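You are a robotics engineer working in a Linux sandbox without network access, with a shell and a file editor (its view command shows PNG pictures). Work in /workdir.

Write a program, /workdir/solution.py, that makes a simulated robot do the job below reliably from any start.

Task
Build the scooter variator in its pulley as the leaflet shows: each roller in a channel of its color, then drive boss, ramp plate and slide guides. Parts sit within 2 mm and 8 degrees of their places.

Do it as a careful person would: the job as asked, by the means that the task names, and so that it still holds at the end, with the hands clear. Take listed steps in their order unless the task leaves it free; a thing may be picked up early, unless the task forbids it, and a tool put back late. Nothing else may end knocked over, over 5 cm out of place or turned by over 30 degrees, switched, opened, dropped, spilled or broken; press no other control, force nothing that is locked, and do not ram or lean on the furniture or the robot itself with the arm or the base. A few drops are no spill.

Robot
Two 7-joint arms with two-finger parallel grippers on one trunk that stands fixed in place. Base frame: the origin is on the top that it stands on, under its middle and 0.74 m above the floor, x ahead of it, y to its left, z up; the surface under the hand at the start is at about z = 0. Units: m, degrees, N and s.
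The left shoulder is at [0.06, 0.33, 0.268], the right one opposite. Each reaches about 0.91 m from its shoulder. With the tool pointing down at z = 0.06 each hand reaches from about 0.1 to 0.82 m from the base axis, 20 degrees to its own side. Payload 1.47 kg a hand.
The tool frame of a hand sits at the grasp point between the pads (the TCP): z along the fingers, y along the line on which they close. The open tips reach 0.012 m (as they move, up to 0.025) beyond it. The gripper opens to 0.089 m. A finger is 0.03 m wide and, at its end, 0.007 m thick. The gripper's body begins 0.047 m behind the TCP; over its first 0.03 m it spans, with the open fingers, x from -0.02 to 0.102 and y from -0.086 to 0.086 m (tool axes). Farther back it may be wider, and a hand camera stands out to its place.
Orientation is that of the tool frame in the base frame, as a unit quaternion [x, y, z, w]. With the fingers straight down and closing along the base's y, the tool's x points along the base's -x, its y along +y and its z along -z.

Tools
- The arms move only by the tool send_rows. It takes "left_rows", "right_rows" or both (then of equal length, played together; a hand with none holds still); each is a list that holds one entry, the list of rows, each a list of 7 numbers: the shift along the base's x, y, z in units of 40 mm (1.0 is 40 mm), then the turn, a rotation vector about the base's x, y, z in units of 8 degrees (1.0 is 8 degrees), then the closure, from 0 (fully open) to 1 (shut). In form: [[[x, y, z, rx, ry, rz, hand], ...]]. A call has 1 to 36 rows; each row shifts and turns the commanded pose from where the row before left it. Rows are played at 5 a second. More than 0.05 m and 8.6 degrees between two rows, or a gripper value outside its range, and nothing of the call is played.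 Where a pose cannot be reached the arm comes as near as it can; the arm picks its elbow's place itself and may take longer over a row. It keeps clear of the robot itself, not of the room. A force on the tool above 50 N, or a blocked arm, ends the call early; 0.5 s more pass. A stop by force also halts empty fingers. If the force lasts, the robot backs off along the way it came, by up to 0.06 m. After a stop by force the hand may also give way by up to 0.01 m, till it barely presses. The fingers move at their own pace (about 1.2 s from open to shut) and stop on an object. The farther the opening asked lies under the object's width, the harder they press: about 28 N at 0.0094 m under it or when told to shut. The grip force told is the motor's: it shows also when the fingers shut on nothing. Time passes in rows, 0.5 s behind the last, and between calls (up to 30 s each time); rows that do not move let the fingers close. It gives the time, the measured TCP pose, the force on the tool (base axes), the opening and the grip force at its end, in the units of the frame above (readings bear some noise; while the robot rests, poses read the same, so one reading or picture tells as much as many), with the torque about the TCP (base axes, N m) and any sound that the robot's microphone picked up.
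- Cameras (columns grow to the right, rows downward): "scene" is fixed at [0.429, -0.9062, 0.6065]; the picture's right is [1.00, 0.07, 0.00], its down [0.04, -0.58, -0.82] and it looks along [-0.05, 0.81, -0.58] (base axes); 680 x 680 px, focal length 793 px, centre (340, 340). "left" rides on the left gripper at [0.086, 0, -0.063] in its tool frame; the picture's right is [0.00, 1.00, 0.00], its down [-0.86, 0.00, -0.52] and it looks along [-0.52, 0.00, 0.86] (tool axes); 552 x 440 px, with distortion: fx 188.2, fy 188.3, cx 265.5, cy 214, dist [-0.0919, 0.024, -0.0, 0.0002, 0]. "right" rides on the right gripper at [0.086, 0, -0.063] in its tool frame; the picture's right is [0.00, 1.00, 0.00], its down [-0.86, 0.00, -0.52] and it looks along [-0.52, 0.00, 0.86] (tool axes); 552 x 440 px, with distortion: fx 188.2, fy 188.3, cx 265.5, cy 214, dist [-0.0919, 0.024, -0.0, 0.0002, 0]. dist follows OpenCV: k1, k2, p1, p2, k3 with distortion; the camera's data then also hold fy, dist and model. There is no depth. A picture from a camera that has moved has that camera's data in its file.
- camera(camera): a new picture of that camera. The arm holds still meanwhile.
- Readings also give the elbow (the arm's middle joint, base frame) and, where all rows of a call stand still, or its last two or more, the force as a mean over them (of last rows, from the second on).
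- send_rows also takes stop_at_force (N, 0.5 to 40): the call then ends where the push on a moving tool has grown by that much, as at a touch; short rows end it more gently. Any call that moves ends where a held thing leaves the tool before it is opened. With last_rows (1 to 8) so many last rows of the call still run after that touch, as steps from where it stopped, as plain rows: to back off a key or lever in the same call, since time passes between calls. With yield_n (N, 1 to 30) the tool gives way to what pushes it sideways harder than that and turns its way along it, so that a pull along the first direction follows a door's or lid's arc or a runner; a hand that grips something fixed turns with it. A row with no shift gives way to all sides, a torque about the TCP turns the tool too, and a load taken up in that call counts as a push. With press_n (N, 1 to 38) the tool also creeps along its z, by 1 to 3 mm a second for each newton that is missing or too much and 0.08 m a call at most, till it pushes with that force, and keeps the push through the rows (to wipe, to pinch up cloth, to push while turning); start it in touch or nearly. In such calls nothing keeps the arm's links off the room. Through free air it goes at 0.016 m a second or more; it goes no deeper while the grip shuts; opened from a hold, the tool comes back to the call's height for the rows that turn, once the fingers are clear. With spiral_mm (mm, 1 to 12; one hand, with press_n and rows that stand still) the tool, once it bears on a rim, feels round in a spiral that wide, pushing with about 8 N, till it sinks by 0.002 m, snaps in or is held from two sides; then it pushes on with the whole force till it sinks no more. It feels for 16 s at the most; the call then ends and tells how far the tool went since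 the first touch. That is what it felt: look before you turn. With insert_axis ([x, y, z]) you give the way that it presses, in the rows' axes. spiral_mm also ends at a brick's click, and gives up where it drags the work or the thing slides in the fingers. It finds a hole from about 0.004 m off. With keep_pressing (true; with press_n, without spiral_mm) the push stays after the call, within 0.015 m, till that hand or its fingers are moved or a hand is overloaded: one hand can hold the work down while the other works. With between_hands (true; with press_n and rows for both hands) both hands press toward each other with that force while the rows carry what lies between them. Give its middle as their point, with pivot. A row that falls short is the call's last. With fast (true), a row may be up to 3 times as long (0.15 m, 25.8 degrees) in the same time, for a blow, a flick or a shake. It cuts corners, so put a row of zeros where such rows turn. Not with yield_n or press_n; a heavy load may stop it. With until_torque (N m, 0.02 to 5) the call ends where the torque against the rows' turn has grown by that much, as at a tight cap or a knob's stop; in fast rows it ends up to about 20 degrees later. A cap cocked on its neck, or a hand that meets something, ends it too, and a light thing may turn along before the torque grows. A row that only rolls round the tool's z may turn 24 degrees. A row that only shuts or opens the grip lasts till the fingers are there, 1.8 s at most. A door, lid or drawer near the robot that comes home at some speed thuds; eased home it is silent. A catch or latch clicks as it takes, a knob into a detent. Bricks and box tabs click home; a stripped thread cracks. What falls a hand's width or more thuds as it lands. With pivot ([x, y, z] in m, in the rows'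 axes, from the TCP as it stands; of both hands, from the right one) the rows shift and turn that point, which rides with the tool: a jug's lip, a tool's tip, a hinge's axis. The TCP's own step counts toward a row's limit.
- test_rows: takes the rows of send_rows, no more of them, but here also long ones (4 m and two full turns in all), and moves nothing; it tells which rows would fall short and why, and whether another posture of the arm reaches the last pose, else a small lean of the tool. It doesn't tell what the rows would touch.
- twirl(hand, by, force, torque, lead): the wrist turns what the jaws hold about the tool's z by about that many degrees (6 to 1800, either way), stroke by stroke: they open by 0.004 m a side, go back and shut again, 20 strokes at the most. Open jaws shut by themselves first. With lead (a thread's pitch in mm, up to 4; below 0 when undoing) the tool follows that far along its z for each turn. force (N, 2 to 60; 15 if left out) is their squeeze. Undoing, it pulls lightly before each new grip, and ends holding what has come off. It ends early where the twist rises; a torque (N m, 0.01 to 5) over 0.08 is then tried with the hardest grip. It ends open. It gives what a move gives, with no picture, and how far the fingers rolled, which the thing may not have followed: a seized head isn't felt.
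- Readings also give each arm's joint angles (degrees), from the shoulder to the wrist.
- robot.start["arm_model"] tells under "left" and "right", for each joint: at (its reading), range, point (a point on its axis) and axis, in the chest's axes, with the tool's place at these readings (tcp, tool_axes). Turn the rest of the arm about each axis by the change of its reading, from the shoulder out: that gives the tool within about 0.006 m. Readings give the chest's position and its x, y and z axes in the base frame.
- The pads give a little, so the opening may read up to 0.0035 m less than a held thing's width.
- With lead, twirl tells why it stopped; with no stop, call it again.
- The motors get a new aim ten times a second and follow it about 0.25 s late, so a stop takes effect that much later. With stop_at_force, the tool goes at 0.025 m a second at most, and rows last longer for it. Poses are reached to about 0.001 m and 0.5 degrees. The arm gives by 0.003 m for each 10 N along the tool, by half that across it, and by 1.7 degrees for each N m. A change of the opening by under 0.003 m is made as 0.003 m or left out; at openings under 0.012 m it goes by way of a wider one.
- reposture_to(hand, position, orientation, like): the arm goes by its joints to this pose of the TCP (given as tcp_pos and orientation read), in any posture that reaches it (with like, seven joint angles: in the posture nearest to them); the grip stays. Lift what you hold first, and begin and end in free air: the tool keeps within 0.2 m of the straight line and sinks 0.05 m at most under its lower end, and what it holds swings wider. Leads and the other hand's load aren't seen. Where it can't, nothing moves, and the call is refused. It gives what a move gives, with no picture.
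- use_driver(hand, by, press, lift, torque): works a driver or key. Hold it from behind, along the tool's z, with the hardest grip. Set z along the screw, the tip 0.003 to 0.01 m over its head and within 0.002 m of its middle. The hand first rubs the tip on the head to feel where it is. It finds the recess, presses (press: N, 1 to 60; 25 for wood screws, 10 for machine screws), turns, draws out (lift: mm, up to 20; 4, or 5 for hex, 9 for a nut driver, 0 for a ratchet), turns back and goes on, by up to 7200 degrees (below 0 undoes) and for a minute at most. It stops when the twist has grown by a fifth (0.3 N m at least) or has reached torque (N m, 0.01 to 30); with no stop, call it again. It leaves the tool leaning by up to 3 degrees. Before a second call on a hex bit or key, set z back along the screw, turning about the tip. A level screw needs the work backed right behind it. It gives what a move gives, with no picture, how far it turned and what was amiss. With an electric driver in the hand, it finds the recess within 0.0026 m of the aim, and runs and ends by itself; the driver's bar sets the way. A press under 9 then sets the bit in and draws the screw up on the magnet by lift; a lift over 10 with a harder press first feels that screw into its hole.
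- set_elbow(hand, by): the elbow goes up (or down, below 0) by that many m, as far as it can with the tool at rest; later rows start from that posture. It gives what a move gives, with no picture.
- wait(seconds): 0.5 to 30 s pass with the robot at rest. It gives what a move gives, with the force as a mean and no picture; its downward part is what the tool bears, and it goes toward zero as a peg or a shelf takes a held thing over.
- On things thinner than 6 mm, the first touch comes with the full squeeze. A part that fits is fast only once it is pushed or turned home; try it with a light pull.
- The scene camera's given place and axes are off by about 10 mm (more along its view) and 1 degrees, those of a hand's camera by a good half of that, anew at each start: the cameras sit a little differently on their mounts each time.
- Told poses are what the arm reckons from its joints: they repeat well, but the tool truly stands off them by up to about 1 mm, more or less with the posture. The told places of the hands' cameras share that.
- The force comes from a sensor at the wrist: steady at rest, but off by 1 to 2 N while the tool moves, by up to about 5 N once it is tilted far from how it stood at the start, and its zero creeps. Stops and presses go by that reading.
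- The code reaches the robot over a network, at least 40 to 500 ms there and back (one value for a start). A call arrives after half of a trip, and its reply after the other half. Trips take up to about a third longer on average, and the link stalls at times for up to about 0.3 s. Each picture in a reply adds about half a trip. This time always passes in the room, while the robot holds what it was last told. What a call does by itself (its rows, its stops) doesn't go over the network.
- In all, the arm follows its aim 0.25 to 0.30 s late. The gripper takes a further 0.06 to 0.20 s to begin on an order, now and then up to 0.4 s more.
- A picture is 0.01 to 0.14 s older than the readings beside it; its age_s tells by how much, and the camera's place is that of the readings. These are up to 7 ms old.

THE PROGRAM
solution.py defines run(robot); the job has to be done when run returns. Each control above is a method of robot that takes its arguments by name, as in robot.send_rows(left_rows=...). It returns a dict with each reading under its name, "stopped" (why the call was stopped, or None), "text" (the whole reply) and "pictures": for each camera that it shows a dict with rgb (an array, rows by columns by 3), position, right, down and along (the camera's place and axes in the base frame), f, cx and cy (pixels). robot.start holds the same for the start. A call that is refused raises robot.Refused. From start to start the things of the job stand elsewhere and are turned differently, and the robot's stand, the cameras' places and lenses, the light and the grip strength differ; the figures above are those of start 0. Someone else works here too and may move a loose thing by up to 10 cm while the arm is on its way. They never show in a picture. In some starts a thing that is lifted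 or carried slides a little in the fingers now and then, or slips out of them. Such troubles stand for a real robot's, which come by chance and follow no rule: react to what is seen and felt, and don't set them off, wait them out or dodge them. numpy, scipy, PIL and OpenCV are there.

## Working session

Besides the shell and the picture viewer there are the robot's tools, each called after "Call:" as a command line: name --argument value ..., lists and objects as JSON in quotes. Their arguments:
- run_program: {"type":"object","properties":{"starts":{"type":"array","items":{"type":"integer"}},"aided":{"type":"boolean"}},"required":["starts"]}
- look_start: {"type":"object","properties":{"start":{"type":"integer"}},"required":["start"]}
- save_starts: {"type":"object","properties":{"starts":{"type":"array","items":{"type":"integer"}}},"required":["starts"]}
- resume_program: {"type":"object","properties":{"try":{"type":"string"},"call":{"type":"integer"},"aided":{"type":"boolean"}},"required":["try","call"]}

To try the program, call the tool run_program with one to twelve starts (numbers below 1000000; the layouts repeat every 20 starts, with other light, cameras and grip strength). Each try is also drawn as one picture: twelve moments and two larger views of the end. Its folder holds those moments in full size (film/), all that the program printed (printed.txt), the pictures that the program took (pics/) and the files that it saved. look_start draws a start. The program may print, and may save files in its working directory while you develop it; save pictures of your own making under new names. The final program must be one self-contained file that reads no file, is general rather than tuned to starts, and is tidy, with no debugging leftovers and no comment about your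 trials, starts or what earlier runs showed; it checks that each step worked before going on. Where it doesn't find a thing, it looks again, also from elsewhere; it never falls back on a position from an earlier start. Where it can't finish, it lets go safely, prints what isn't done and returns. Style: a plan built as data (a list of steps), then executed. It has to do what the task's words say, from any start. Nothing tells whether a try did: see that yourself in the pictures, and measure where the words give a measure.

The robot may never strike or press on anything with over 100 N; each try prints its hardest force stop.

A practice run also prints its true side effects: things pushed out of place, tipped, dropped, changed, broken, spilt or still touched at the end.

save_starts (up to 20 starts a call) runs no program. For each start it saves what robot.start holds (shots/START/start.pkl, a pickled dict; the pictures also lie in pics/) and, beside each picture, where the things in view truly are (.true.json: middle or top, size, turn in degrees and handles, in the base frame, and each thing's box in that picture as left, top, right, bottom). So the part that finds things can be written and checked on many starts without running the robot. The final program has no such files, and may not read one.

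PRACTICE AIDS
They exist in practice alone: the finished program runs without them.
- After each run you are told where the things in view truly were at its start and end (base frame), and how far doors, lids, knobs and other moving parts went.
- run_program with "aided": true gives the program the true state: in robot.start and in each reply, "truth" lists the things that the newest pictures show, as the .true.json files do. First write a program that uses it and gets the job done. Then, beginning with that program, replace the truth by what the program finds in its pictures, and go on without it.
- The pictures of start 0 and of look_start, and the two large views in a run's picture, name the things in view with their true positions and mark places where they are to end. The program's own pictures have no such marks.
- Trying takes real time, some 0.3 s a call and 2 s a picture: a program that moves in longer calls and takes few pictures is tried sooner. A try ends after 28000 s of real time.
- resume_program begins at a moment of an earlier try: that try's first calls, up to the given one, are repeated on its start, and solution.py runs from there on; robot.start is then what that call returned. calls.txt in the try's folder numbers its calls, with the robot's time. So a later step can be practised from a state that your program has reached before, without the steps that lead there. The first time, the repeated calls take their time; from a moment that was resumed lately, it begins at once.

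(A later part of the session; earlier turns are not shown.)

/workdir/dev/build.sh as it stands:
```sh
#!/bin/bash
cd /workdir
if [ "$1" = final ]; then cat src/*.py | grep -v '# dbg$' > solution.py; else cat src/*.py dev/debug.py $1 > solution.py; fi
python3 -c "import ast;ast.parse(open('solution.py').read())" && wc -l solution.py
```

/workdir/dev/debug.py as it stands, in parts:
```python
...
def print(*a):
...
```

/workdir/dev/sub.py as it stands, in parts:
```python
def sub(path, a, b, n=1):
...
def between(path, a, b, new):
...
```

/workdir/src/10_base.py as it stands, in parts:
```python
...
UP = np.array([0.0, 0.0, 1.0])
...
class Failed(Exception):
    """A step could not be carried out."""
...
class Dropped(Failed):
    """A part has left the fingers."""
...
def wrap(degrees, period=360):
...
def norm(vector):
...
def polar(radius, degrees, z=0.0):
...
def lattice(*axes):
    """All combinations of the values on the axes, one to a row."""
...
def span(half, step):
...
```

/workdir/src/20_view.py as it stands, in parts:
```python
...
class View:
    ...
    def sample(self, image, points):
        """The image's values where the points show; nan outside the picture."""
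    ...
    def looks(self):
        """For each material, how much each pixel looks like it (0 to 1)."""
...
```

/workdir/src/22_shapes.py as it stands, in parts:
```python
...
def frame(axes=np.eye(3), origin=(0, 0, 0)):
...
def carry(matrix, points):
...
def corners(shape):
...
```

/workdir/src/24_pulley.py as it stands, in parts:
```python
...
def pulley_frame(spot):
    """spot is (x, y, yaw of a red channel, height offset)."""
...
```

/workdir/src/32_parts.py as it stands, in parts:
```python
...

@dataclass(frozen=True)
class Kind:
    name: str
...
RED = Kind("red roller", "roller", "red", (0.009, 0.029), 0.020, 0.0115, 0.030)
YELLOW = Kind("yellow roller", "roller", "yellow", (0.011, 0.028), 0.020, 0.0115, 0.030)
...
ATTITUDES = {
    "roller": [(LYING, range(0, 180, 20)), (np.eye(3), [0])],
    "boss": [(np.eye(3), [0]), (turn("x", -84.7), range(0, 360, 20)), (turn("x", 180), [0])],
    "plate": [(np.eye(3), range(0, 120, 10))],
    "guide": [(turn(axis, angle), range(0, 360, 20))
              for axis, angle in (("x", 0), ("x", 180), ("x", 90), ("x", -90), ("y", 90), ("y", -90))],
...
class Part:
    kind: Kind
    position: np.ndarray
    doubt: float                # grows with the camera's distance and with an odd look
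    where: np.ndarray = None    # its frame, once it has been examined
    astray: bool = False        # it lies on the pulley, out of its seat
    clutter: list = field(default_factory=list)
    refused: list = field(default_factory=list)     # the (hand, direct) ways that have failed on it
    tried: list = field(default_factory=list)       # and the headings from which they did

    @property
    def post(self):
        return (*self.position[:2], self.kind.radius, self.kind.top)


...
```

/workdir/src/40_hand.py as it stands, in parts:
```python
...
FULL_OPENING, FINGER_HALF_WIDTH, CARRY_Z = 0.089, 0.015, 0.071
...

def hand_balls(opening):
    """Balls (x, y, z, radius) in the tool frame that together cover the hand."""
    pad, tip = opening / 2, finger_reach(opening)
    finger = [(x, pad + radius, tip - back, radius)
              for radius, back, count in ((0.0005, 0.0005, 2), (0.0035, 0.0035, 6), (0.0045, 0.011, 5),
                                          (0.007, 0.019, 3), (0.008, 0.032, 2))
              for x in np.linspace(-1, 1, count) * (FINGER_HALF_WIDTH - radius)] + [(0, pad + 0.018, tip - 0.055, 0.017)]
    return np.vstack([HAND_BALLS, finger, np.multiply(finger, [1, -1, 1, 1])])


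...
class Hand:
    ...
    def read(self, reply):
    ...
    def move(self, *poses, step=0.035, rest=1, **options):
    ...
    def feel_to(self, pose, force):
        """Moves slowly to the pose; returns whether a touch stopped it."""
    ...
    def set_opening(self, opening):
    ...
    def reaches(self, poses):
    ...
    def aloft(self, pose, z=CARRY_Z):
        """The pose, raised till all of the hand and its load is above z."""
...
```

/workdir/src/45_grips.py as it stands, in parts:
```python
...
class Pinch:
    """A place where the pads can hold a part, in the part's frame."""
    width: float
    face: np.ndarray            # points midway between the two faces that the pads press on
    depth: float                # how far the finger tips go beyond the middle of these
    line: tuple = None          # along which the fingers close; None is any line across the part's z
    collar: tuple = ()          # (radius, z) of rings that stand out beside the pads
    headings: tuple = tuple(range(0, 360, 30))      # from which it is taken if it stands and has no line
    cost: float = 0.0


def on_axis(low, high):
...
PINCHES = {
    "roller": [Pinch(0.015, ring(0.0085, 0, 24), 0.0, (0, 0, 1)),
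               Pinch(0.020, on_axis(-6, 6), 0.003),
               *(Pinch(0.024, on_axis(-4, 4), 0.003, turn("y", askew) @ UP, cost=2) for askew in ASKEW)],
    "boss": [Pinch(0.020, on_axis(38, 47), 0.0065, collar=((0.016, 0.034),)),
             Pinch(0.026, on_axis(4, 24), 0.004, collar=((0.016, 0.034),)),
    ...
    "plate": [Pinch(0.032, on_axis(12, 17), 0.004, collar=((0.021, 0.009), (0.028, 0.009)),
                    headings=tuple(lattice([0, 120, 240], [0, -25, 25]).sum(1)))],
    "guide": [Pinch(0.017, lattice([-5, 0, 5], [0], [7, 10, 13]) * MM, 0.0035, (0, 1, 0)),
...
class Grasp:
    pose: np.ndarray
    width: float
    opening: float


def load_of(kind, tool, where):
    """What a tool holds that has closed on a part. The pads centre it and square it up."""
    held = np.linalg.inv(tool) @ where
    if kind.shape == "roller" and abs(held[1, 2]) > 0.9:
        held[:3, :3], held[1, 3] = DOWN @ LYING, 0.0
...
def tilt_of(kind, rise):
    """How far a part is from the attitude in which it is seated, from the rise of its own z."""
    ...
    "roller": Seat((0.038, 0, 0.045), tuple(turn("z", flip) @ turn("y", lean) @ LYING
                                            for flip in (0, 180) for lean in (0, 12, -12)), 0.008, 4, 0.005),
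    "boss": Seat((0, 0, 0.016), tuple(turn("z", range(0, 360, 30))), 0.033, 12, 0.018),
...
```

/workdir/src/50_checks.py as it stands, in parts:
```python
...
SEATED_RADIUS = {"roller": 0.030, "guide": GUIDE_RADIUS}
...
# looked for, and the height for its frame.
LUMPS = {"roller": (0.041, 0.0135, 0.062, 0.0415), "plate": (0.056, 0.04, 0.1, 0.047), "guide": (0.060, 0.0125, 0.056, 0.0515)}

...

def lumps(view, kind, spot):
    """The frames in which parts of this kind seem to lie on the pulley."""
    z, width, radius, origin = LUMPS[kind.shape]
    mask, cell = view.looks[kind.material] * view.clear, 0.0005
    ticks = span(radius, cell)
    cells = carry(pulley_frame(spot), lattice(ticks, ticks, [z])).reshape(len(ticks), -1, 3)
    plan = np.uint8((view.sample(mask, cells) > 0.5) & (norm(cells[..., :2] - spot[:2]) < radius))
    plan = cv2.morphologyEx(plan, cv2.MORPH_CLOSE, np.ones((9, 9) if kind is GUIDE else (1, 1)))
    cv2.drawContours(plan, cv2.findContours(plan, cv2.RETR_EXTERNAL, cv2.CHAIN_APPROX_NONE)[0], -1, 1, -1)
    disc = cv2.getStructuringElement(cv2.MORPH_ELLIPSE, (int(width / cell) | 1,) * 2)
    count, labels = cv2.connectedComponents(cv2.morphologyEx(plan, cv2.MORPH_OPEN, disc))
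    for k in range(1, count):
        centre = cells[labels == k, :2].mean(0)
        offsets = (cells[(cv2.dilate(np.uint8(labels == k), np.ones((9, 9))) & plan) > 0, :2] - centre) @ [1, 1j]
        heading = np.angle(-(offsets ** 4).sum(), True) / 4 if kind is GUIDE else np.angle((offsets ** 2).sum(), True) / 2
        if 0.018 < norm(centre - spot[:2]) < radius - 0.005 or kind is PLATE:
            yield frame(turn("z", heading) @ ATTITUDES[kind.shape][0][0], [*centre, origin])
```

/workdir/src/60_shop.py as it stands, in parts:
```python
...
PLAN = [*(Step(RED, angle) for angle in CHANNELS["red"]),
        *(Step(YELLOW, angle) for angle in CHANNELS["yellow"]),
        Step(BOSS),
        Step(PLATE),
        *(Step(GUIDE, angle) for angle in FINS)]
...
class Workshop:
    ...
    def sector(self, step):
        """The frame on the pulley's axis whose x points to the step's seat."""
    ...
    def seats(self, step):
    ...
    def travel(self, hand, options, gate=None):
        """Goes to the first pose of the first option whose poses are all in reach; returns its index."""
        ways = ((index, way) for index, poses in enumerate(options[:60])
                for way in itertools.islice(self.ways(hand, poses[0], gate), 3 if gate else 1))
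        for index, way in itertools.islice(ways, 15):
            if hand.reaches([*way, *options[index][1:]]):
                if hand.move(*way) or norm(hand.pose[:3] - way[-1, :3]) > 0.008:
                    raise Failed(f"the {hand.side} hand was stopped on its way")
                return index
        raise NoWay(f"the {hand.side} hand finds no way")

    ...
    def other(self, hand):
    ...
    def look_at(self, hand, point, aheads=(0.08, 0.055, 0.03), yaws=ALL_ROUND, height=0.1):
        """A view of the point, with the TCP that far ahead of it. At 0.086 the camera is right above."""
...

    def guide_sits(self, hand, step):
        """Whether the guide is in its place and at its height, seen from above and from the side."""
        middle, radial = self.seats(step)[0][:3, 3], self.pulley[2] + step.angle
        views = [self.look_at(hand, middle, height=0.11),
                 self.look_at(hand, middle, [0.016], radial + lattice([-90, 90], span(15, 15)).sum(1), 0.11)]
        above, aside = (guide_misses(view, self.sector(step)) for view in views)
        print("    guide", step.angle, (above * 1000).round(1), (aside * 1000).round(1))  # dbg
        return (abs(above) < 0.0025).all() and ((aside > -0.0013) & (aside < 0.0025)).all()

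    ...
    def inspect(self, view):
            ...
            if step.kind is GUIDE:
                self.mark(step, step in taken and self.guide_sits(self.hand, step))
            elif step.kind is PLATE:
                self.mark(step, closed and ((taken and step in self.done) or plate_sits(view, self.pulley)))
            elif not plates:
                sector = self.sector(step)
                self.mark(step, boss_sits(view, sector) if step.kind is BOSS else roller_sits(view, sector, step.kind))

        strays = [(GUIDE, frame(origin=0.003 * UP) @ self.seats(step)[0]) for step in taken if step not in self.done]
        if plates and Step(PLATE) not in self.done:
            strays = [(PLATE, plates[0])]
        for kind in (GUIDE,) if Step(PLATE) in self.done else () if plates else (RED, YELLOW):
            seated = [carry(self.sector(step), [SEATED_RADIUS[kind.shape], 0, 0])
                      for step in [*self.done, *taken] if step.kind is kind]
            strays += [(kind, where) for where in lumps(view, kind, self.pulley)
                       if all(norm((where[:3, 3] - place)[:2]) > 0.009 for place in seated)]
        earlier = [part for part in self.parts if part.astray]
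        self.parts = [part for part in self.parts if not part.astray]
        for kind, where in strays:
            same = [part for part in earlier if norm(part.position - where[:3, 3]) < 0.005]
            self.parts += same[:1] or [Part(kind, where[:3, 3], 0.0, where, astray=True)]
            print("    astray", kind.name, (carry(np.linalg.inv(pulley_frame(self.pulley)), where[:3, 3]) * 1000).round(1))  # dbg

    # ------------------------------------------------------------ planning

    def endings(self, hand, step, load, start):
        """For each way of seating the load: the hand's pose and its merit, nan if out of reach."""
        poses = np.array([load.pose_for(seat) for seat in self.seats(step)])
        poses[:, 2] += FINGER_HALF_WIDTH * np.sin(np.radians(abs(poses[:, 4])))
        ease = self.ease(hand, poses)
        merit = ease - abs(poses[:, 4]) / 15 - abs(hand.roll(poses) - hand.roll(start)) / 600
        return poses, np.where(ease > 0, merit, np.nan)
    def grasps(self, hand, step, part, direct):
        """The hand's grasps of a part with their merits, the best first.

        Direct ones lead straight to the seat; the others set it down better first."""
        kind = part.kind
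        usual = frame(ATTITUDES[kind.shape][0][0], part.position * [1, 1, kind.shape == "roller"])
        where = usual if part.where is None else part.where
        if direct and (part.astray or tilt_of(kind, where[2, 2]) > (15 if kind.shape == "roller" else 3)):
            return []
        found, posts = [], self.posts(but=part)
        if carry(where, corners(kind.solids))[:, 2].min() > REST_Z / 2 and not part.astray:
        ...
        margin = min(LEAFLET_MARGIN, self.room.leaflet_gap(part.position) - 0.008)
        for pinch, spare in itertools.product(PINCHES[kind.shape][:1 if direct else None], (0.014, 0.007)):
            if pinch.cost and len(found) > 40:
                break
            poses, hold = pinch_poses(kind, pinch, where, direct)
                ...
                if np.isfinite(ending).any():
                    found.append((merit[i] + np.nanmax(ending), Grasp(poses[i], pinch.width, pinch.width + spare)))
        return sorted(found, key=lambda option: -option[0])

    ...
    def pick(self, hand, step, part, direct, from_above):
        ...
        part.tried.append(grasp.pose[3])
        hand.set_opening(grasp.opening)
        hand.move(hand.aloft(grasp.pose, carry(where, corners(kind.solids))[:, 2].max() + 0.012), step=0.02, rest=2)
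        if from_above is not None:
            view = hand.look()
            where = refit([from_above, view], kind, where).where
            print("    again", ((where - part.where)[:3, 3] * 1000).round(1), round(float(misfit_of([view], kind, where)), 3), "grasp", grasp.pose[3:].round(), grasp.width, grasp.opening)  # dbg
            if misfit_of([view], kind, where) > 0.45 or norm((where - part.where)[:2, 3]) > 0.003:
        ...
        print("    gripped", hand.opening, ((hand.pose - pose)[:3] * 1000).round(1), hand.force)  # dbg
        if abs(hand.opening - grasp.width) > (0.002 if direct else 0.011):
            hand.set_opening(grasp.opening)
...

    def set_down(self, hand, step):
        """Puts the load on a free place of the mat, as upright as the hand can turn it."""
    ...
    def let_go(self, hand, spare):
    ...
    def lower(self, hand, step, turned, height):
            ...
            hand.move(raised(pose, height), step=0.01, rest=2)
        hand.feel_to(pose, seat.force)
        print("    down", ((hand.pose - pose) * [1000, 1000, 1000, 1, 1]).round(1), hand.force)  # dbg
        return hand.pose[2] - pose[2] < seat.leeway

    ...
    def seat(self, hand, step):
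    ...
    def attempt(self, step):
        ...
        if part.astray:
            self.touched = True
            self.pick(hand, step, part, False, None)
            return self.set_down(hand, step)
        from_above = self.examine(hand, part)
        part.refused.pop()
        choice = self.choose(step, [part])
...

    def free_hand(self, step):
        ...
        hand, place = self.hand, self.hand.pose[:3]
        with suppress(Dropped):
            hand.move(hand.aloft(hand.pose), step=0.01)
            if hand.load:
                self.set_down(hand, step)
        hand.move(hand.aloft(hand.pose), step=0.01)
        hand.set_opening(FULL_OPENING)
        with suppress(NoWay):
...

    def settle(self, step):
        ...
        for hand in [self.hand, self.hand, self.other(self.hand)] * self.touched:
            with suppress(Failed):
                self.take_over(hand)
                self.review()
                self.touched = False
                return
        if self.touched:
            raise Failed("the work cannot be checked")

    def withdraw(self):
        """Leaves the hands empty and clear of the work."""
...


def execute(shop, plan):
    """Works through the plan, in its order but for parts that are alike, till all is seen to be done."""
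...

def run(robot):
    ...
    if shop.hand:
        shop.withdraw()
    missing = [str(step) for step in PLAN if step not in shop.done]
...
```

```bash
cd /workdir; cat > /tmp/ed.py <<'E'
exec(open('dev/sub.py').read())
sub('60_shop.py','''        ways = ((index, way) for index, poses in enumerate(options[:60])
                for way in itertools.islice(self.ways(hand, poses[0], gate), 3 if gate else 1))
        for index, way in itertools.islice(ways, 15):
            if hand.reaches([*way, *options[index][1:]]):
                if hand.move(*way) or norm(hand.pose[:3] - way[-1, :3]) > 0.008:
                    raise Failed(f"the {hand.side} hand was stopped on its way")
                return index
''','''        refused = []
        fresh = (index for index, poses in enumerate(options) if not any(alike(poses[0], pose) for pose in refused))
        ways = ((index, way) for index in itertools.islice(fresh, 60)
                for way in itertools.islice(self.ways(hand, options[index][0], gate), 3 if gate else 1))
        for index, way in itertools.islice(ways, 15):
            if hand.reaches([*way[1:], *options[index][1:]]):
                if hand.move(*way) or norm(hand.pose[:3] - way[-1, :3]) > 0.008:
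                    raise Failed(f"the {hand.side} hand was stopped on its way")
                return index
            refused.append(way[-1])
''')
sub('40_hand.py','''def hand_balls(opening):''','''def alike(pose, other):
    return (abs(wrap(pose - other)) < [0.015, 0.015, 0.015, 45, 10]).all()


def hand_balls(opening):''')
sub('60_shop.py','''        with suppress(Dropped):
            hand.move(hand.aloft(hand.pose), step=0.01)
            if hand.load:
                self.set_down(hand, step)
        hand.move(hand.aloft(hand.pose), step=0.01)
''','''        with suppress(Failed):
            hand.move(hand.aloft(hand.pose), step=0.01)
            if hand.load:
                self.set_down(hand, step)
        self.withdraw(CARRY_Z)
''')
between('60_shop.py','    def withdraw(self):','def execute','''    def withdraw(self, height):
        """Leaves what the hand still holds right below it, and lifts the hand to that height."""
        hand = self.hand
        if hand.load:
            hand.load = None
            hand.feel_to(hand.pose * [1, 1, 0, 1, 1], 4)
            self.let_go(hand, 0.012)
        hand.move(hand.aloft(hand.pose, height), step=0.01)


''')
sub('60_shop.py','shop.withdraw()','shop.withdraw(0.12)')
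sub('60_shop.py','''tilt_of(kind, where[2, 2]) > (15 if kind.shape == "roller" else 3))''','''tilt_of(kind, where[2, 2]) > 3)''')
sub('60_shop.py','''        hand.feel_to(pose, seat.force)
        print("    down"''','''        for _ in range(3):
            if not hand.feel_to(pose, seat.force) or hand.pose[2] - pose[2] < seat.leeway:
                break
            print("    stopped", round((hand.pose[2] - pose[2]) * 1000, 1), hand.force)  # dbg
        print("    down"''')
sub('45_grips.py','0.008, 4, 0.005)','0.008, 4, 0.0015)')
sub('45_grips.py','''    cost: float = 0.0
''','''    cost: float = 0.0
    give: float = 0.0015        # by how much the opening may read less than the width
''')
sub('45_grips.py','''[0, -25, 25]).sum(1)))],''','''[0, -25, 25]).sum(1)), give=0.0035)],''')
sub('45_grips.py','''    pose: np.ndarray
    width: float
    opening: float
''','''    pose: np.ndarray
    pinch: Pinch
    opening: float

    def took(self, opening, squarely):
        """Whether fingers that stopped at this opening hold the part."""
        least, most = (-self.pinch.give, 0.0007) if squarely else (-0.011, 0.011)
        return opening > 0.007 and least < opening - self.pinch.width < most
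''')
sub('60_shop.py','Grasp(poses[i], pinch.width, pinch.width + spare)','Grasp(poses[i], pinch, pinch.width + spare)')
sub('60_shop.py','grasp.width, grasp.opening)  # dbg','round(grasp.pinch.width, 4), round(grasp.opening, 4))  # dbg')
sub('60_shop.py','if abs(hand.opening - grasp.width) > (0.002 if direct else 0.011):','if not grasp.took(hand.opening, direct):')

# strays by their outline
sub('32_parts.py','''    clutter: list''','''    pinches: list = None        # how it can be held there, if its attitude is not known
    clutter: list''')
sub('45_grips.py','''@dataclass
class Load:''','''def pinches_across(outline, where):
    """Pinches in every direction across the level outline of a part whose frame is only a guess."""
    to_part = np.linalg.inv(where)
    for line in polar(1, np.arange(0, 180, 10)):
        along = (outline - outline.mean(0)) @ line
        middle = outline.mean(0) + line * (along.min() + along.max()) / 2
        face = middle + lattice(span(0.005, 0.005), span(0.006, 0.003)) @ [np.cross(UP, line), UP]
        yield Pinch(np.ptp(along), carry(to_part, face), 0.0, to_part[:3, :3] @ line, cost=100 * np.ptp(along))


@dataclass
class Load:''')
sub('60_shop.py','''        for pinch, spare in itertools.product(PINCHES[kind.shape][:1 if direct else None], (0.014, 0.007)):
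            if pinch.cost and len(found) > 40:
''','''        pinches = part.pinches or PINCHES[kind.shape][:1 if direct else None]
        for pinch, spare in itertools.product(pinches, (0.014, 0.007)):
            if pinch.cost and len(found) > 40 and not part.pinches:
''')
between('50_checks.py','def lumps(',None,'') if False else None
s=open('src/50_checks.py').read()
i=s.index('def lumps(')
s=s[:i]+'''def lumps(view, kind, spot):
    """The parts of this kind that show on the pulley, in their seats or not."""
    z, width, radius, origin = LUMPS[kind.shape]
    mask, cell = view.looks[kind.material] * view.clear, 0.0005
    ticks = span(radius, cell)
    cells = carry(pulley_frame(spot), lattice(ticks, ticks, [z])).reshape(len(ticks), -1, 3)
    plan = np.uint8((view.sample(mask, cells) > 0.5) & (norm(cells[..., :2] - spot[:2]) < radius))
    plan = cv2.morphologyEx(plan, cv2.MORPH_CLOSE, np.ones((9, 9) if kind is GUIDE else (1, 1)))
    cv2.drawContours(plan, cv2.findContours(plan, cv2.RETR_EXTERNAL, cv2.CHAIN_APPROX_NONE)[0], -1, 1, -1)
    disc = cv2.getStructuringElement(cv2.MORPH_ELLIPSE, (int(width / cell) | 1,) * 2)
    count, labels = cv2.connectedComponents(cv2.morphologyEx(plan, cv2.MORPH_OPEN, disc))
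    for k in range(1, count):
        centre = cells[labels == k].mean(0)
        where = frame(ATTITUDES[kind.shape][0][0], [*centre[:2], origin])
        outline = cells[(cv2.dilate(np.uint8(labels == k), np.ones((5, 5))) & plan) > 0]
        if kind is PLATE:
            yield Part(kind, centre, 0.0, where, astray=True)
        elif 0.018 < norm(centre[:2] - spot[:2]) < radius - 0.005:
            yield Part(kind, centre, 0.0, where, astray=True, pinches=list(pinches_across(outline, where)))


'''
open('src/50_checks.py','w').write(s)
sub('50_checks.py','"roller": (0.041, 0.0135','"roller": (0.045, 0.0135')
between('60_shop.py','        strays = [(GUIDE, frame','    # ------------------------------------------------------------ planning','''        perches = [frame(origin=0.003 * UP) @ self.seats(step)[0] for step in taken if step not in self.done]
        strays = [Part(GUIDE, where[:3, 3], 0.0, where, astray=True) for where in perches]
        if plates and Step(PLATE) not in self.done:
            strays = plates[:1]
        for kind in (GUIDE,) if Step(PLATE) in self.done else () if plates else (RED, YELLOW):
            seated = [carry(self.sector(step), [SEATED_RADIUS[kind.shape], 0, 0])
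                      for step in [*self.done, *taken] if step.kind is kind]
            strays += [part for part in lumps(view, kind, self.pulley)
                       if all(norm((part.position - place)[:2]) > 0.009 for place in seated)]
        for stray, part in itertools.product(strays, self.parts):
            if part.astray and norm(part.position - stray.position) < 0.007:
                stray.refused, stray.tried = part.refused, part.tried
        self.parts = [part for part in self.parts if not part.astray] + strays
        for stray in strays: print("    astray", stray.kind.name, (carry(np.linalg.inv(pulley_frame(self.pulley)), stray.position) * 1000).round(1))  # dbg

''')
sub('60_shop.py','''            self.touched = True
            self.pick(hand, step, part, False, None)
''','''            self.touched = True
            if part.pinches:
                self.trace(hand, part)
            self.pick(hand, step, part, False, None)
''')
sub('60_shop.py','''    def guide_sits(self''','''    def trace(self, hand, part):
        """Takes the outline of a part astray from right above."""
        seen = lumps(self.look_at(hand, part.position, height=0.11), part.kind, self.pulley)
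        seen = min(seen, key=lambda other: norm(other.position - part.position), default=part)
        if norm(seen.position - part.position) < 0.012:
            part.where, part.pinches = seen.where, seen.pinches

    def guide_sits(self''')
sub('60_shop.py','''        hand.set_opening(grasp.opening)
        hand.move(hand.aloft(grasp.pose, carry(where, corners(kind.solids))[:, 2].max() + 0.012), step=0.02, rest=2)
''','''        hand.set_opening(grasp.opening)
        if part.astray: print("    stray grasp", (carry(np.linalg.inv(pulley_frame(self.pulley)), grasp.pose[:3]) * 1000).round(1), grasp.pose[3:].round(), round(grasp.pinch.width, 4), round(grasp.opening, 4), len(grasps))  # dbg
        hand.move(hand.aloft(grasp.pose, carry(where, corners(kind.solids))[:, 2].max() + 0.012), step=0.02, rest=2)
''')
E
cat dev/sub.py; python3 /tmp/ed.py && dev/build.sh; cat dev/stub.py
```

```text
def sub(path, a, b, n=1):
    path='/workdir/src/'+path
    s=open(path).read(); assert a in s, (path,a); open(path,'w').write(s.replace(a,b,n))
def between(path, a, b, new):
    path='/workdir/src/'+path
    s=open(path).read(); i=s.index(a); j=s.index(b,i) if b else len(s); open(path,'w').write(s[:i]+new+s[j:])
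1944 solution.py
exec(open('/workdir/dev/ld.py').read())
class Stub:
    class Refused(Exception): pass
    def __init__(s,i): s.start=start(i); s.state=dict(s.start); s.n=0
    def send_rows(s,**k):
        for side in HANDS:
            for row in k.get(side+'_rows',[[]])[0]:
                s.state[side+'_tcp_pos']=np.array(s.state[side+'_tcp_pos'])+0.04*np.array(row[:3])
                s.state[side+'_orientation']=(Rotation.from_rotvec(8*np.array(row[3:6]),degrees=True)*Rotation.from_quat(s.state[side+'_orientation'])).as_quat()
        return dict(s.state,stopped=None)
    def test_rows(s,**k): return dict(text='every row is in reach')
    def camera(s,camera): return s.start
def shop_of(i):
    shop=Workshop(Stub(i)); shop.look_round()
    P=[t for t in truth(i) if t['name']=='variator pulley'][0]
    shop.pulley=np.array([*P['centre'][:2],P['yaw'],0.0])
    # the mat as the calibration views would show it: the wall is 0.48 behind the pulley
    return shop
```

```bash
cd /workdir; python3 - <<'E'
exec(open('dev/sub.py').read())
sub('45_grips.py','carry(to_part, face), 0.0,','carry(to_part, face), -0.001,')
sub('50_checks.py','"guide": (0.060,','"guide": (0.059,')
E
cat > dev/x_drop.py <<'E'
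_seat = Workshop.seat
_DROPPED = set()
def _dropping_seat(s, hand, step):
    rng = np.random.default_rng(int(abs(s.pulley[0]) * 1e6) + PLAN.index(step))
    if step in _DROPPED or rng.random() > _ODDS.get(step.kind.shape, 0):
        _DROPPED.add(step)
        return _seat(s, hand, step)
    _DROPPED.add(step)
    poses, merit = s.endings(hand, step, hand.load, hand.pose)
    order = [i for i in np.argsort(-merit) if np.isfinite(merit[i])]
    off = s.sector(step)[:3, :3] @ [rng.uniform(-0.012, 0.012), rng.uniform(-0.016, 0.016), 0]
    off = np.r_[off, rng.uniform(-25, 25), 0]
    s.travel(hand, [[hand.aloft(poses[i] + off)] for i in order])
    print('    TEST DROP?', step, (off[:2] * 1000).round())
    hand.load = None
    hand.set_opening(hand.opening + 0.01)
    raise Dropped('test drop')
Workshop.seat = _dropping_seat
_ODDS = dict(roller=0.5, guide=0.5)
E
dev/build.sh dev/x_drop.py
```

```text
1963 solution.py
```

Call:
run_program --starts '[0,5,7,8,9,10]' --aided true

```text
start 0: the program ran to its end; ended at 985 s after 503 calls; force stops 0; side effects: none; picture: runs/030_start0/film.png
truly, at the start (base frame, m): red roller middle [0.218, 0.021, 0.02], turned -48.0 degrees; yellow roller middle [0.253, -0.018, 0.02], turned -48.0 degrees; red roller middle [0.288, -0.056, 0.02], turned -48.0 degrees; yellow roller middle [0.258, 0.057, 0.02], turned -48.0 degrees; red roller middle [0.293, 0.019, 0.02], turned -48.0 degrees; yellow roller middle [0.328, -0.02, 0.02], turned -48.0 degrees; drive boss middle [0.48, -0.143, 0.025], turned 144.0 degrees; ramp plate middle [0.562, -0.293, 0.01], turned -159.0 degrees; slide guide middle [0.22, -0.14, 0.008], turned 153.0 degrees; slide guide middle [0.261, -0.301, 0.008], turned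 139.0 degrees; slide guide middle [0.463, -0.434, 0.008], turned -175.0 degrees; leaflet middle [0.622, -0.009, 0.133], turned -44.0 degrees; variator pulley middle [0.357, -0.209, 0.035], turned -45.0 degrees; roller rest middle [0.273, 0.0, 0.007], turned -48.0 degrees
truly, at the end (base frame, m): red roller middle [0.33, -0.219, 0.036], turned -158.0 degrees; yellow roller middle [0.253, -0.018, 0.02], turned -48.0 degrees; yellow roller middle [0.258, 0.057, 0.02], turned -48.0 degrees; red roller middle [0.361, -0.18, 0.036], turned -99.0 degrees; yellow roller middle [0.328, -0.02, 0.02], turned -48.0 degrees; drive boss middle [0.48, -0.143, 0.025], turned 144.0 degrees; ramp plate middle [0.562, -0.293, 0.01], turned -159.0 degrees; slide guide middle [0.22, -0.14, 0.008], turned 153.0 degrees; slide guide middle [0.261, -0.301, 0.008], turned 139.0 degrees; slide guide middle [0.463, -0.434, 0.008], turned -175.0 degrees; variator pulley middle [0.357, -0.209, 0.035], turned -38.0 degrees
Not done: red roller at 240 degrees, yellow roller at 60 degrees, yellow roller at 180 degrees, yellow roller at 300 degrees, drive boss, ramp plate, slide guide at 30 degrees, slide guide at 150 degrees, slide guide at 270 degrees

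start 5: the program ran to its end; ended at 805 s after 449 calls; force stops 0; side effects: none; picture: runs/030_start5/film.png
truly, at the start (base frame, m): red roller middle [0.141, -0.056, 0.02], turned -41.0 degrees; yellow roller middle [0.18, -0.091, 0.02], turned -41.0 degrees; red roller middle [0.219, -0.125, 0.02], turned -41.0 degrees; yellow roller middle [0.177, -0.016, 0.02], turned -41.0 degrees; red roller middle [0.216, -0.05, 0.02], turned -41.0 degrees; yellow roller middle [0.254, -0.085, 0.02], turned -41.0 degrees; drive boss middle [0.275, -0.273, 0.025], turned 54.0 degrees; ramp plate middle [0.416, -0.412, 0.01], turned 43.0 degrees; slide guide middle [0.496, -0.246, 0.008], turned -96.0 degrees; slide guide middle [0.247, -0.173, 0.008], turned -42.0 degrees; slide guide middle [0.473, -0.198, 0.008], turned -79.0 degrees; leaflet middle [0.539, -0.024, 0.133], turned -38.0 degrees; variator pulley middle [0.357, -0.209, 0.035], turned -45.0 degrees; roller rest middle [0.198, -0.071, 0.007], turned -41.0 degrees
truly, at the end (base frame, m): red roller middle [0.376, -0.231, 0.036], turned -47.0 degrees; yellow roller middle [0.338, -0.186, 0.041], turned 12.0 degrees; red roller middle [0.365, -0.181, 0.036], turned -107.0 degrees; yellow roller middle [0.349, -0.237, 0.036], turned 73.0 degrees; red roller middle [0.329, -0.215, 0.036], turned -167.0 degrees; yellow roller middle [0.393, -0.203, 0.042], turned -14.0 degrees; drive boss middle [0.275, -0.273, 0.025], turned 54.0 degrees; ramp plate middle [0.416, -0.412, 0.01], turned 43.0 degrees; slide guide middle [0.496, -0.246, 0.008], turned -96.0 degrees; slide guide middle [0.247, -0.173, 0.008], turned -42.0 degrees; slide guide middle [0.473, -0.198, 0.008], turned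 -79.0 degrees; roller rest middle [0.198, -0.071, 0.007], turned -41.0 degrees; leaflet middle [0.539, -0.024, 0.133], turned -38.0 degrees; variator pulley middle [0.357, -0.209, 0.035], turned -47.0 degrees
Not done: yellow roller at 60 degrees, yellow roller at 300 degrees, drive boss, ramp plate, slide guide at 30 degrees, slide guide at 150 degrees, slide guide at 270 degrees

start 7: the program ran to its end; ended at 1236 s after 645 calls; force stops 0; side effects: none; picture: runs/030_start7/film.png
truly, at the start (base frame, m): red roller middle [0.46, 0.454, 0.02], turned -103.0 degrees; yellow roller middle [0.448, 0.403, 0.02], turned -103.0 degrees; red roller middle [0.436, 0.353, 0.02], turned -103.0 degrees; yellow roller middle [0.512, 0.441, 0.02], turned -103.0 degrees; red roller middle [0.5, 0.391, 0.02], turned -103.0 degrees; yellow roller middle [0.488, 0.34, 0.02], turned -103.0 degrees; drive boss middle [0.115, -0.122, 0.025], turned -38.0 degrees; ramp plate middle [0.29, 0.049, 0.01], turned 109.0 degrees; slide guide middle [0.169, -0.053, 0.008], turned 8.0 degrees; slide guide middle [0.165, 0.142, 0.008], turned 131.0 degrees; slide guide middle [0.164, 0.19, 0.008], turned -104.0 degrees; leaflet middle [0.491, -0.054, 0.133], turned -133.0 degrees; roller rest middle [0.474, 0.396, 0.007], turned -103.0 degrees; variator pulley middle [0.357, 0.209, 0.035], turned -135.0 degrees
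truly, at the end (base frame, m): red roller middle [0.335, 0.226, 0.036], turned -36.0 degrees; yellow roller middle [0.448, 0.403, 0.02], turned -103.0 degrees; red roller middle [0.36, 0.38, 0.01], turned -90.0 degrees; yellow roller middle [0.512, 0.441, 0.02], turned -103.0 degrees; red roller middle [0.333, 0.172, 0.036], turned 82.0 degrees; yellow roller middle [0.488, 0.34, 0.02], turned -103.0 degrees; drive boss middle [0.115, -0.122, 0.025], turned -38.0 degrees; ramp plate middle [0.29, 0.049, 0.01], turned 109.0 degrees; slide guide middle [0.169, -0.053, 0.008], turned 8.0 degrees; slide guide middle [0.165, 0.142, 0.008], turned 131.0 degrees; slide guide middle [0.164, 0.19, 0.008], turned -104.0 degrees; roller rest middle [0.474, 0.396, 0.007], turned -103.0 degrees; variator pulley middle [0.358, 0.209, 0.035], turned -96.0 degrees; belt cleaner can middle [0.255, -0.467, 0.095], turned -121.0 degrees; leaflet middle [0.491, -0.054, 0.133], turned -133.0 degrees
Not done: red roller at 120 degrees, red roller at 240 degrees, yellow roller at 60 degrees, yellow roller at 180 degrees, yellow roller at 300 degrees, drive boss, ramp plate, slide guide at 30 degrees, slide guide at 150 degrees, slide guide at 270 degrees

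start 8: the program ran to its end; ended at 1036 s after 608 calls; force stops 0; side effects: none; picture: runs/030_start8/film.png
truly, at the start (base frame, m): red roller middle [0.432, 0.569, 0.02], turned -114.0 degrees; yellow roller middle [0.411, 0.521, 0.02], turned -114.0 degrees; red roller middle [0.39, 0.474, 0.02], turned -114.0 degrees; yellow roller middle [0.481, 0.547, 0.02], turned -114.0 degrees; red roller middle [0.461, 0.5, 0.02], turned -114.0 degrees; yellow roller middle [0.44, 0.452, 0.02], turned -114.0 degrees; drive boss middle [0.121, -0.037, 0.025], turned 113.0 degrees; ramp plate middle [0.212, 0.133, 0.01], turned -27.0 degrees; slide guide middle [0.11, 0.064, 0.008], turned 84.0 degrees; slide guide middle [0.171, 0.388, 0.008], turned 73.0 degrees; slide guide middle [0.392, 0.13, 0.008], turned -49.0 degrees; leaflet middle [0.509, 0.013, 0.133], turned -135.0 degrees; roller rest middle [0.436, 0.51, 0.007], turned -114.0 degrees; variator pulley middle [0.357, 0.279, 0.035], turned -135.0 degrees
truly, at the end (base frame, m): red roller middle [0.386, 0.273, 0.036], turned 168.0 degrees; yellow roller middle [0.411, 0.521, 0.02], turned -114.0 degrees; red roller middle [0.349, 0.307, 0.041], turned -39.0 degrees; yellow roller middle [0.481, 0.547, 0.02], turned -114.0 degrees; red roller middle [0.339, 0.257, 0.036], turned 49.0 degrees; yellow roller middle [0.44, 0.452, 0.02], turned -114.0 degrees; drive boss middle [0.121, -0.037, 0.025], turned 113.0 degrees; ramp plate middle [0.212, 0.133, 0.01], turned -27.0 degrees; slide guide middle [0.11, 0.064, 0.008], turned 84.0 degrees; slide guide middle [0.171, 0.388, 0.008], turned 73.0 degrees; slide guide middle [0.392, 0.13, 0.008], turned -49.0 degrees; leaflet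 middle [0.509, 0.013, 0.133], turned -135.0 degrees; variator pulley middle [0.358, 0.279, 0.035], turned -131.0 degrees
Not done: red roller at 0 degrees, yellow roller at 60 degrees, yellow roller at 180 degrees, yellow roller at 300 degrees, drive boss, ramp plate, slide guide at 30 degrees, slide guide at 150 degrees, slide guide at 270 degrees

start 9: the program ran to its end; ended at 866 s after 517 calls; force stops 0; side effects: none; picture: runs/030_start9/film.png
truly, at the start (base frame, m): red roller middle [0.429, 0.445, 0.02], turned -126.0 degrees; yellow roller middle [0.398, 0.403, 0.02], turned -126.0 degrees; red roller middle [0.368, 0.361, 0.02], turned -126.0 degrees; yellow roller middle [0.472, 0.413, 0.02], turned -126.0 degrees; red roller middle [0.442, 0.371, 0.02], turned -126.0 degrees; yellow roller middle [0.411, 0.329, 0.02], turned -126.0 degrees; drive boss middle [0.56, 0.19, 0.025], turned -136.0 degrees; ramp plate middle [0.202, 0.057, 0.01], turned 17.0 degrees; slide guide middle [0.474, 0.138, 0.008], turned 32.0 degrees; slide guide middle [0.321, -0.002, 0.008], turned -58.0 degrees; leaflet middle [0.636, 0.021, 0.133], turned -146.0 degrees; roller rest middle [0.42, 0.386, 0.007], turned -126.0 degrees; variator pulley middle [0.357, 0.209, 0.035], turned -135.0 degrees
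truly, at the end (base frame, m): red roller middle [0.386, 0.205, 0.036], turned 173.0 degrees; yellow roller middle [0.398, 0.403, 0.02], turned -126.0 degrees; red roller middle [0.346, 0.236, 0.036], turned 113.0 degrees; yellow roller middle [0.472, 0.413, 0.02], turned -126.0 degrees; red roller middle [0.338, 0.185, 0.041], turned -85.0 degrees; yellow roller middle [0.411, 0.329, 0.02], turned -126.0 degrees; drive boss middle [0.56, 0.19, 0.025], turned -136.0 degrees; ramp plate middle [0.202, 0.057, 0.01], turned 17.0 degrees; slide guide middle [0.474, 0.138, 0.008], turned 32.0 degrees; slide guide middle [0.065, 0.119, 0.008], turned 97.0 degrees; slide guide middle [0.321, -0.002, 0.008], turned -58.0 degrees; leaflet middle [0.636, 0.021, 0.133], turned -146.0 degrees; variator pulley middle [0.358, 0.209, 0.035], turned -127.0 degrees; belt cleaner can middle [0.255, -0.467, 0.095], turned -121.0 degrees
Not done: red roller at 120 degrees, yellow roller at 60 degrees, yellow roller at 180 degrees, yellow roller at 300 degrees, drive boss, ramp plate, slide guide at 30 degrees, slide guide at 150 degrees, slide guide at 270 degrees

start 10: the program ran to its end; ended at 776 s after 554 calls; force stops 0; side effects: none; picture: runs/030_start10/film.png
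truly, at the start (base frame, m): red roller middle [0.316, 0.417, 0.02], turned -106.0 degrees; yellow roller middle [0.302, 0.367, 0.02], turned -106.0 degrees; red roller middle [0.287, 0.317, 0.02], turned -106.0 degrees; yellow roller middle [0.368, 0.402, 0.02], turned -106.0 degrees; red roller middle [0.354, 0.352, 0.02], turned -106.0 degrees; yellow roller middle [0.339, 0.302, 0.02], turned -106.0 degrees; drive boss middle [0.421, 0.181, 0.025], turned 178.0 degrees; ramp plate middle [0.385, -0.177, 0.01], turned 11.0 degrees; slide guide middle [0.398, 0.046, 0.008], turned -16.0 degrees; slide guide middle [0.162, -0.129, 0.008], turned -151.0 degrees; slide guide middle [0.313, 0.028, 0.008], turned -66.0 degrees; roller rest middle [0.328, 0.359, 0.007], turned -106.0 degrees; variator pulley middle [0.305, 0.15, 0.035], turned -90.0 degrees; leaflet middle [0.617, 0.094, 0.133], turned -89.0 degrees
truly, at the end (base frame, m): drive boss middle [0.305, 0.15, 0.041], turned 177.0 degrees; ramp plate middle [0.305, 0.15, 0.055], turned 30.0 degrees; slide guide middle [0.327, 0.189, 0.056], turned 60.0 degrees; slide guide middle [0.328, 0.11, 0.056], turned -60.0 degrees; slide guide middle [0.258, 0.15, 0.056], turned 179.0 degrees; variator pulley middle [0.305, 0.15, 0.035], turned -90.0 degrees; roller rest middle [0.328, 0.359, 0.007], turned -106.0 degrees; leaflet middle [0.617, 0.094, 0.133], turned -89.0 degrees
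The variator is built.
```

```bash
cd /workdir; for s in 0 5 7; do echo == $s; grep -v "hypotheses\|tilted\|pulley \[\|state at\|pic \|examined\|again" runs/030_start$s/trace.txt | cut -c1-150 | awk '/TEST DROP/{f=1} f' | head -60; done
```

```text
== 0
    TEST DROP? red roller at 0 degrees [8. 7.]
red roller at 0 degrees: test drop
red roller at 0 degrees
    choices [(4.0, [0.29, 0.02], 'right', True), (3.6, [0.22, 0.02], 'right', True), (3.3, [0.29, 0.02], 'left', True)]
    choices [(4.4, [0.29, 0.02], 'right', True), (3.7, [0.29, 0.02], 'left', True), (0.8, [0.29, 0.02], 'right', False)]
    gripped 0.0148 [-0.3 -0.3  1. ] [0.  0.5 0.8]
    down [-0.1 -0.4  0.1 -0.1 -0.2] [-0.2  0.2  0.4]
red roller at 120 degrees
    choices [(4.1, [0.22, 0.02], 'right', True), (3.4, [0.22, 0.02], 'left', True), (0.4, [0.22, 0.02], 'right', False)]
    choices [(4.4, [0.22, 0.02], 'right', True), (3.7, [0.22, 0.02], 'left', True), (0.8, [0.22, 0.02], 'right', False)]
    gripped 0.0151 [-0.5  0.2  0.4] [0.1 0.3 0.4]
    stopped 3.6 [-0.2  0.4  0.1]
    down [-0.7 -0.3 -0.   0.1 -0.1] [-0.2  0.3  0.3]
red roller at 240 degrees
    choices []
  calibrated left [ 0.3566 -0.2077 82.0573  0.    ] [-0.0039  0.0004 -0.0006 -0.1053  0.5108  0.1233] 101.6 5
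    choices []
red roller at 240 degrees: no red roller is in reach
red roller at 240 degrees
    choices []
    choices []
red roller at 240 degrees: no red roller is in reach
red roller at 240 degrees
    choices []
    [call 219 STOP] stopped in row 31 (left hand): the arm was blocked (forearm on something outside); the commanded pose is now the measured one
red roller at 240 degrees: the left hand was stopped on its way
red roller at 240 degrees
    choices []
    choices []
red roller at 240 degrees: no red roller is in reach
red roller at 240 degrees
    choices []
    [call 280 STOP] stopped in row 19 (left hand): the arm was blocked (forearm on something outside); the commanded pose is now the measured one
red roller at 240 degrees: the left hand was stopped on its way
red roller at 240 degrees
    choices []
    choices []
red roller at 240 degrees: no red roller is in reach
red roller at 240 degrees
    choices []
    [call 341 STOP] stopped in row 21 (left hand): the arm was blocked (forearm on something outside); the commanded pose is now the measured one
red roller at 240 degrees: the left hand was stopped on its way
red roller at 240 degrees
    choices []
    choices []
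red roller at 240 degrees: no red roller is in reach
red roller at 240 degrees
    choices []
    [call 402 STOP] stopped in row 20 (left hand): the arm was blocked (forearm on something outside); the commanded pose is now the measured one
red roller at 240 degrees: the left hand was stopped on its way
red roller at 240 degrees
    choices []
    choices []
red roller at 240 degrees: no red roller is in reach
red roller at 240 degrees
    choices []
    [call 463 STOP] stopped in row 21 (left hand): the arm was blocked (forearm on something outside); the commanded pose is now the measured one
red roller at 240 degrees: the left hand was stopped on its way
red roller at 240 degrees
    choices []
== 5
    TEST DROP? yellow roller at 60 degrees [-3. -4.]
yellow roller at 60 degrees: test drop
    roller? [1.   0.83 0.5 ]
    astray yellow roller [17.1 25.5 45. ]
    roller? [1.   0.85 0.5 ]
    astray yellow roller [17.7 24.7 45. ]
yellow roller at 60 degrees
    choices [(5.6, [0.33, -0.19], 'right', False), (4.9, [0.33, -0.19], 'left', False), (4.2, [0.18, -0.02], 'right', True)]
    stray grasp [17.  26.8 73.8] [250.   0.] 0.0225 0.0365 121
    gripped 0.0 [1.4 0.5 3. ] [-0.2 -0.2  5.5]
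yellow roller at 60 degrees: the fingers missed the yellow roller
    roller? [1.   0.84 0.5 ]
    astray yellow roller [17.4 25.4 45. ]
    roller? [1.  0.8 0.5]
    astray yellow roller [17.  26.2 45. ]
yellow roller at 60 degrees
    choices [(4.9, [0.33, -0.19], 'left', False), (4.2, [0.18, -0.02], 'right', True), (4.0, [0.25, -0.08], 'right', True)]
  calibrated left [ 0.3579 -0.2094 82.9459  0.    ] [ 0.0001 -0.0003  0.0017  0.2204 -0.5439 -0.1044] 98.2 5
    stray grasp [16.9 25.5 73.8] [110.   0.] 0.0224 0.0364 273
    gripped 0.0 [ 1.6 -0.6  3. ] [1.8 1.1 4.6]
yellow roller at 60 degrees: the fingers missed the yellow roller
    roller? [0.97 0.6  0.5 ]
    astray yellow roller [15.3 24.6 45. ]
    roller? [1.   0.76 0.5 ]
    astray yellow roller [16.4 24.5 45. ]
yellow roller at 180 degrees
    choices [(4.0, [0.18, -0.02], 'left', True), (3.9, [0.26, -0.09], 'left', True), (3.4, [0.18, -0.02], 'right', True)]
    choices [(0.9, [0.18, -0.02], 'left', False), (0.2, [0.18, -0.02], 'right', False)]
    gripped 0.0201 [0.3 0.1 0.5] [0.4 0.3 0.6]
    set down [  0.211   0.048   0.033 120.     -6.   ] [ 0.4 -0.1  1.4]
yellow roller at 180 degrees
    choices [(4.3, [0.21, 0.05], 'left', True), (3.9, [0.26, -0.09], 'left', True), (3.7, [0.21, 0.05], 'right', True)]
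    choices [(1.1, [0.21, 0.05], 'left', False), (0.4, [0.21, 0.05], 'right', False)]
    gripped 0.0201 [ 0.4 -0.6  0.2] [0.5 0.2 0.3]
    set down [  0.209   0.111   0.033 120.      6.   ] [ 0.7 -0.1  1.3]
yellow roller at 180 degrees
    choices [(4.3, [0.21, 0.11], 'left', True), (3.9, [0.26, -0.09], 'left', True), (3.7, [0.21, 0.11], 'right', True)]
    choices [(4.4, [0.21, 0.11], 'left', True), (3.7, [0.21, 0.11], 'right', True), (1.0, [0.21, 0.11], 'left', False)]
    gripped 0.0148 [ 0.1 -0.5 -0.1] [0.8 0.3 0.8]
    down [ 0.2 -0.3 -1.   0.1  0.1] [0.3 0.1 0.2]
    roller? [0.99 0.55 0.5 ]
    astray yellow roller [14.7 25.2 45. ]
    roller? [1.   0.46 0.5 ]
    astray yellow roller [14.9 25.6 45. ]
yellow roller at 300 degrees
    choices [(4.0, [0.25, -0.08], 'left', True), (3.4, [0.33, -0.19], 'left', False), (3.3, [0.25, -0.08], 'right', True)]
    choices [(4.4, [0.25, -0.09], 'left', True), (3.6, [0.25, -0.09], 'right', True), (0.9, [0.25, -0.09], 'left', False)]
    gripped 0.0148 [-0.3 -0.2 -0.1] [0.5 0.5 0.3]
    TEST DROP? yellow roller at 300 degrees [ 1. 12.]
yellow roller at 300 degrees: test drop
    roller? [1.   0.76 0.5 ]
    astray yellow roller [ 17.2 -32.3  45. ]
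    astray yellow roller [17.  24.5 45. ]
    roller? [1.   0.76 0.5 ]
    astray yellow roller [ 16.6 -33.   45. ]
    astray yellow roller [16.1 24.3 45. ]
yellow roller at 300 degrees
    choices [(5.6, [0.39, -0.2], 'left', False), (4.9, [0.39, -0.2], 'right', False), (3.4, [0.34, -0.19], 'left', False)]
    stray grasp [ 17.6 -33.6  73.8] [130.   0.] 0.0226 0.0366 233
    gripped 0.0 [ 0.3 -2.2  3.8] [ 0.8 -0.3  5. ]
== 7
    TEST DROP? red roller at 120 degrees [-2. -9.]
red roller at 120 degrees: test drop
    astray red roller [-2.5 42.3 45. ]
    astray red roller [-1.7 41.1 45. ]
red roller at 240 degrees
    choices [(6.3, [0.32, 0.19], 'left', False), (5.6, [0.32, 0.19], 'right', False), (-1.9, [0.43, 0.35], 'left', False)]
    stray grasp [-2.8 43.8 73.9] [230.   0.] 0.0158 0.0298 770
    gripped 0.0 [-0.   0.4  0.6] [0.4 0.7 0. ]
red roller at 240 degrees: the fingers missed the red roller
    astray red roller [-1.5 39.8 45. ]
    astray red roller [-1.9 41.1 45. ]
red roller at 240 degrees
    choices [(5.5, [0.32, 0.19], 'right', False), (3.7, [0.32, 0.19], 'left', False), (-1.9, [0.43, 0.35], 'left', False)]
  calibrated right [  0.355    0.2097 107.4312  -0.    ] [-0.0042 -0.0054 -0.0008 -0.515  -0.3673 -0.4298] 111.8 5
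    stray grasp [-2.5 41.9 71.4] [200.   0.] 0.0179 0.0319 929
    gripped 0.0 [-0.7  1.3  0. ] [-0.4  1.   1.3]
red roller at 240 degrees: the fingers missed the red roller
    astray red roller [-1.4 39.2 45. ]
    astray red roller [-2. 41. 45.]
red roller at 240 degrees
    choices [(3.6, [0.32, 0.19], 'right', False), (3.1, [0.32, 0.19], 'left', False), (-3.0, [0.44, 0.35], 'left', False)]
    stray grasp [-2.  42.  71.4] [0. 0.] 0.0192 0.0332 808
    gripped 0.0 [0.9 0.1 0.7] [0.1 0.3 0.9]
red roller at 240 degrees: the fingers missed the red roller
    astray red roller [-1.8 42.4 45. ]
    astray red roller [-0.6 40.5 45. ]
red roller at 120 degrees
    choices [(3.2, [0.32, 0.2], 'left', False), (1.0, [0.32, 0.2], 'right', False), (-2.7, [0.44, 0.36], 'left', False)]
    stray grasp [-4.9 42.1 71.4] [50.  0.] 0.0152 0.0292 912
    gripped 0.0 [0.4 0.2 1.5] [-1.5  2.2  5.3]
red roller at 120 degrees: the fingers missed the red roller
    astray red roller [-2.7 42.6 45. ]
    astray red roller [-2.6 41.7 45. ]
red roller at 120 degrees
    choices [(6.3, [0.32, 0.19], 'left', False), (5.6, [0.32, 0.19], 'right', False), (-2.4, [0.44, 0.35], 'left', False)]
    stray grasp [-2.7 43.4 73.9] [230.   0.] 0.0156 0.0296 791
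    gripped 0.0 [-0.4 -0.3  0.5] [0.6 1.  0.6]
red roller at 120 degrees: the fingers missed the red roller
    astray red roller [-1.7 39.7 45. ]
    astray red roller [-2.2 41.  45. ]
red roller at 120 degrees
    choices [(5.4, [0.32, 0.19], 'right', False), (3.7, [0.32, 0.19], 'left', False), (-2.4, [0.44, 0.35], 'left', False)]
    stray grasp [-0.5 38.  70.8] [200. -12.] 0.0184 0.0324 730
    gripped 0.0 [-0.  -0.5  0.6] [-0.2  0.7 -0.2]
red roller at 120 degrees: the fingers missed the red roller
    astray red roller [-1.6 39.6 45. ]
    astray red roller [-2.2 41.  45. ]
red roller at 240 degrees
    choices [(3.5, [0.32, 0.19], 'right', False), (3.1, [0.32, 0.19], 'left', False), (-2.9, [0.44, 0.35], 'left', False)]
    stray grasp [-2.3 41.7 71.4] [0. 0.] 0.0194 0.0334 797
    gripped 0.0 [-0.2  0.3  0.7] [0.1 1.1 0.3]
red roller at 240 degrees: the fingers missed the red roller
    astray red roller [-1.7 42.2 45. ]
    astray red roller [-0.4 40.3 45. ]
red roller at 240 degrees
    choices [(3.2, [0.32, 0.19], 'left', False), (1.1, [0.32, 0.19], 'right', False), (-2.6, [0.44, 0.36], 'left', False)]
    stray grasp [-5.1 42.4 71.4] [60.  0.] 0.0155 0.0295 860
    gripped 0.0 [-1.2  0.1  1.4] [-2.4  1.7  5.4]
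red roller at 240 degrees: the fingers missed the red roller
    astray red roller [-2.7 42.6 45. ]
```

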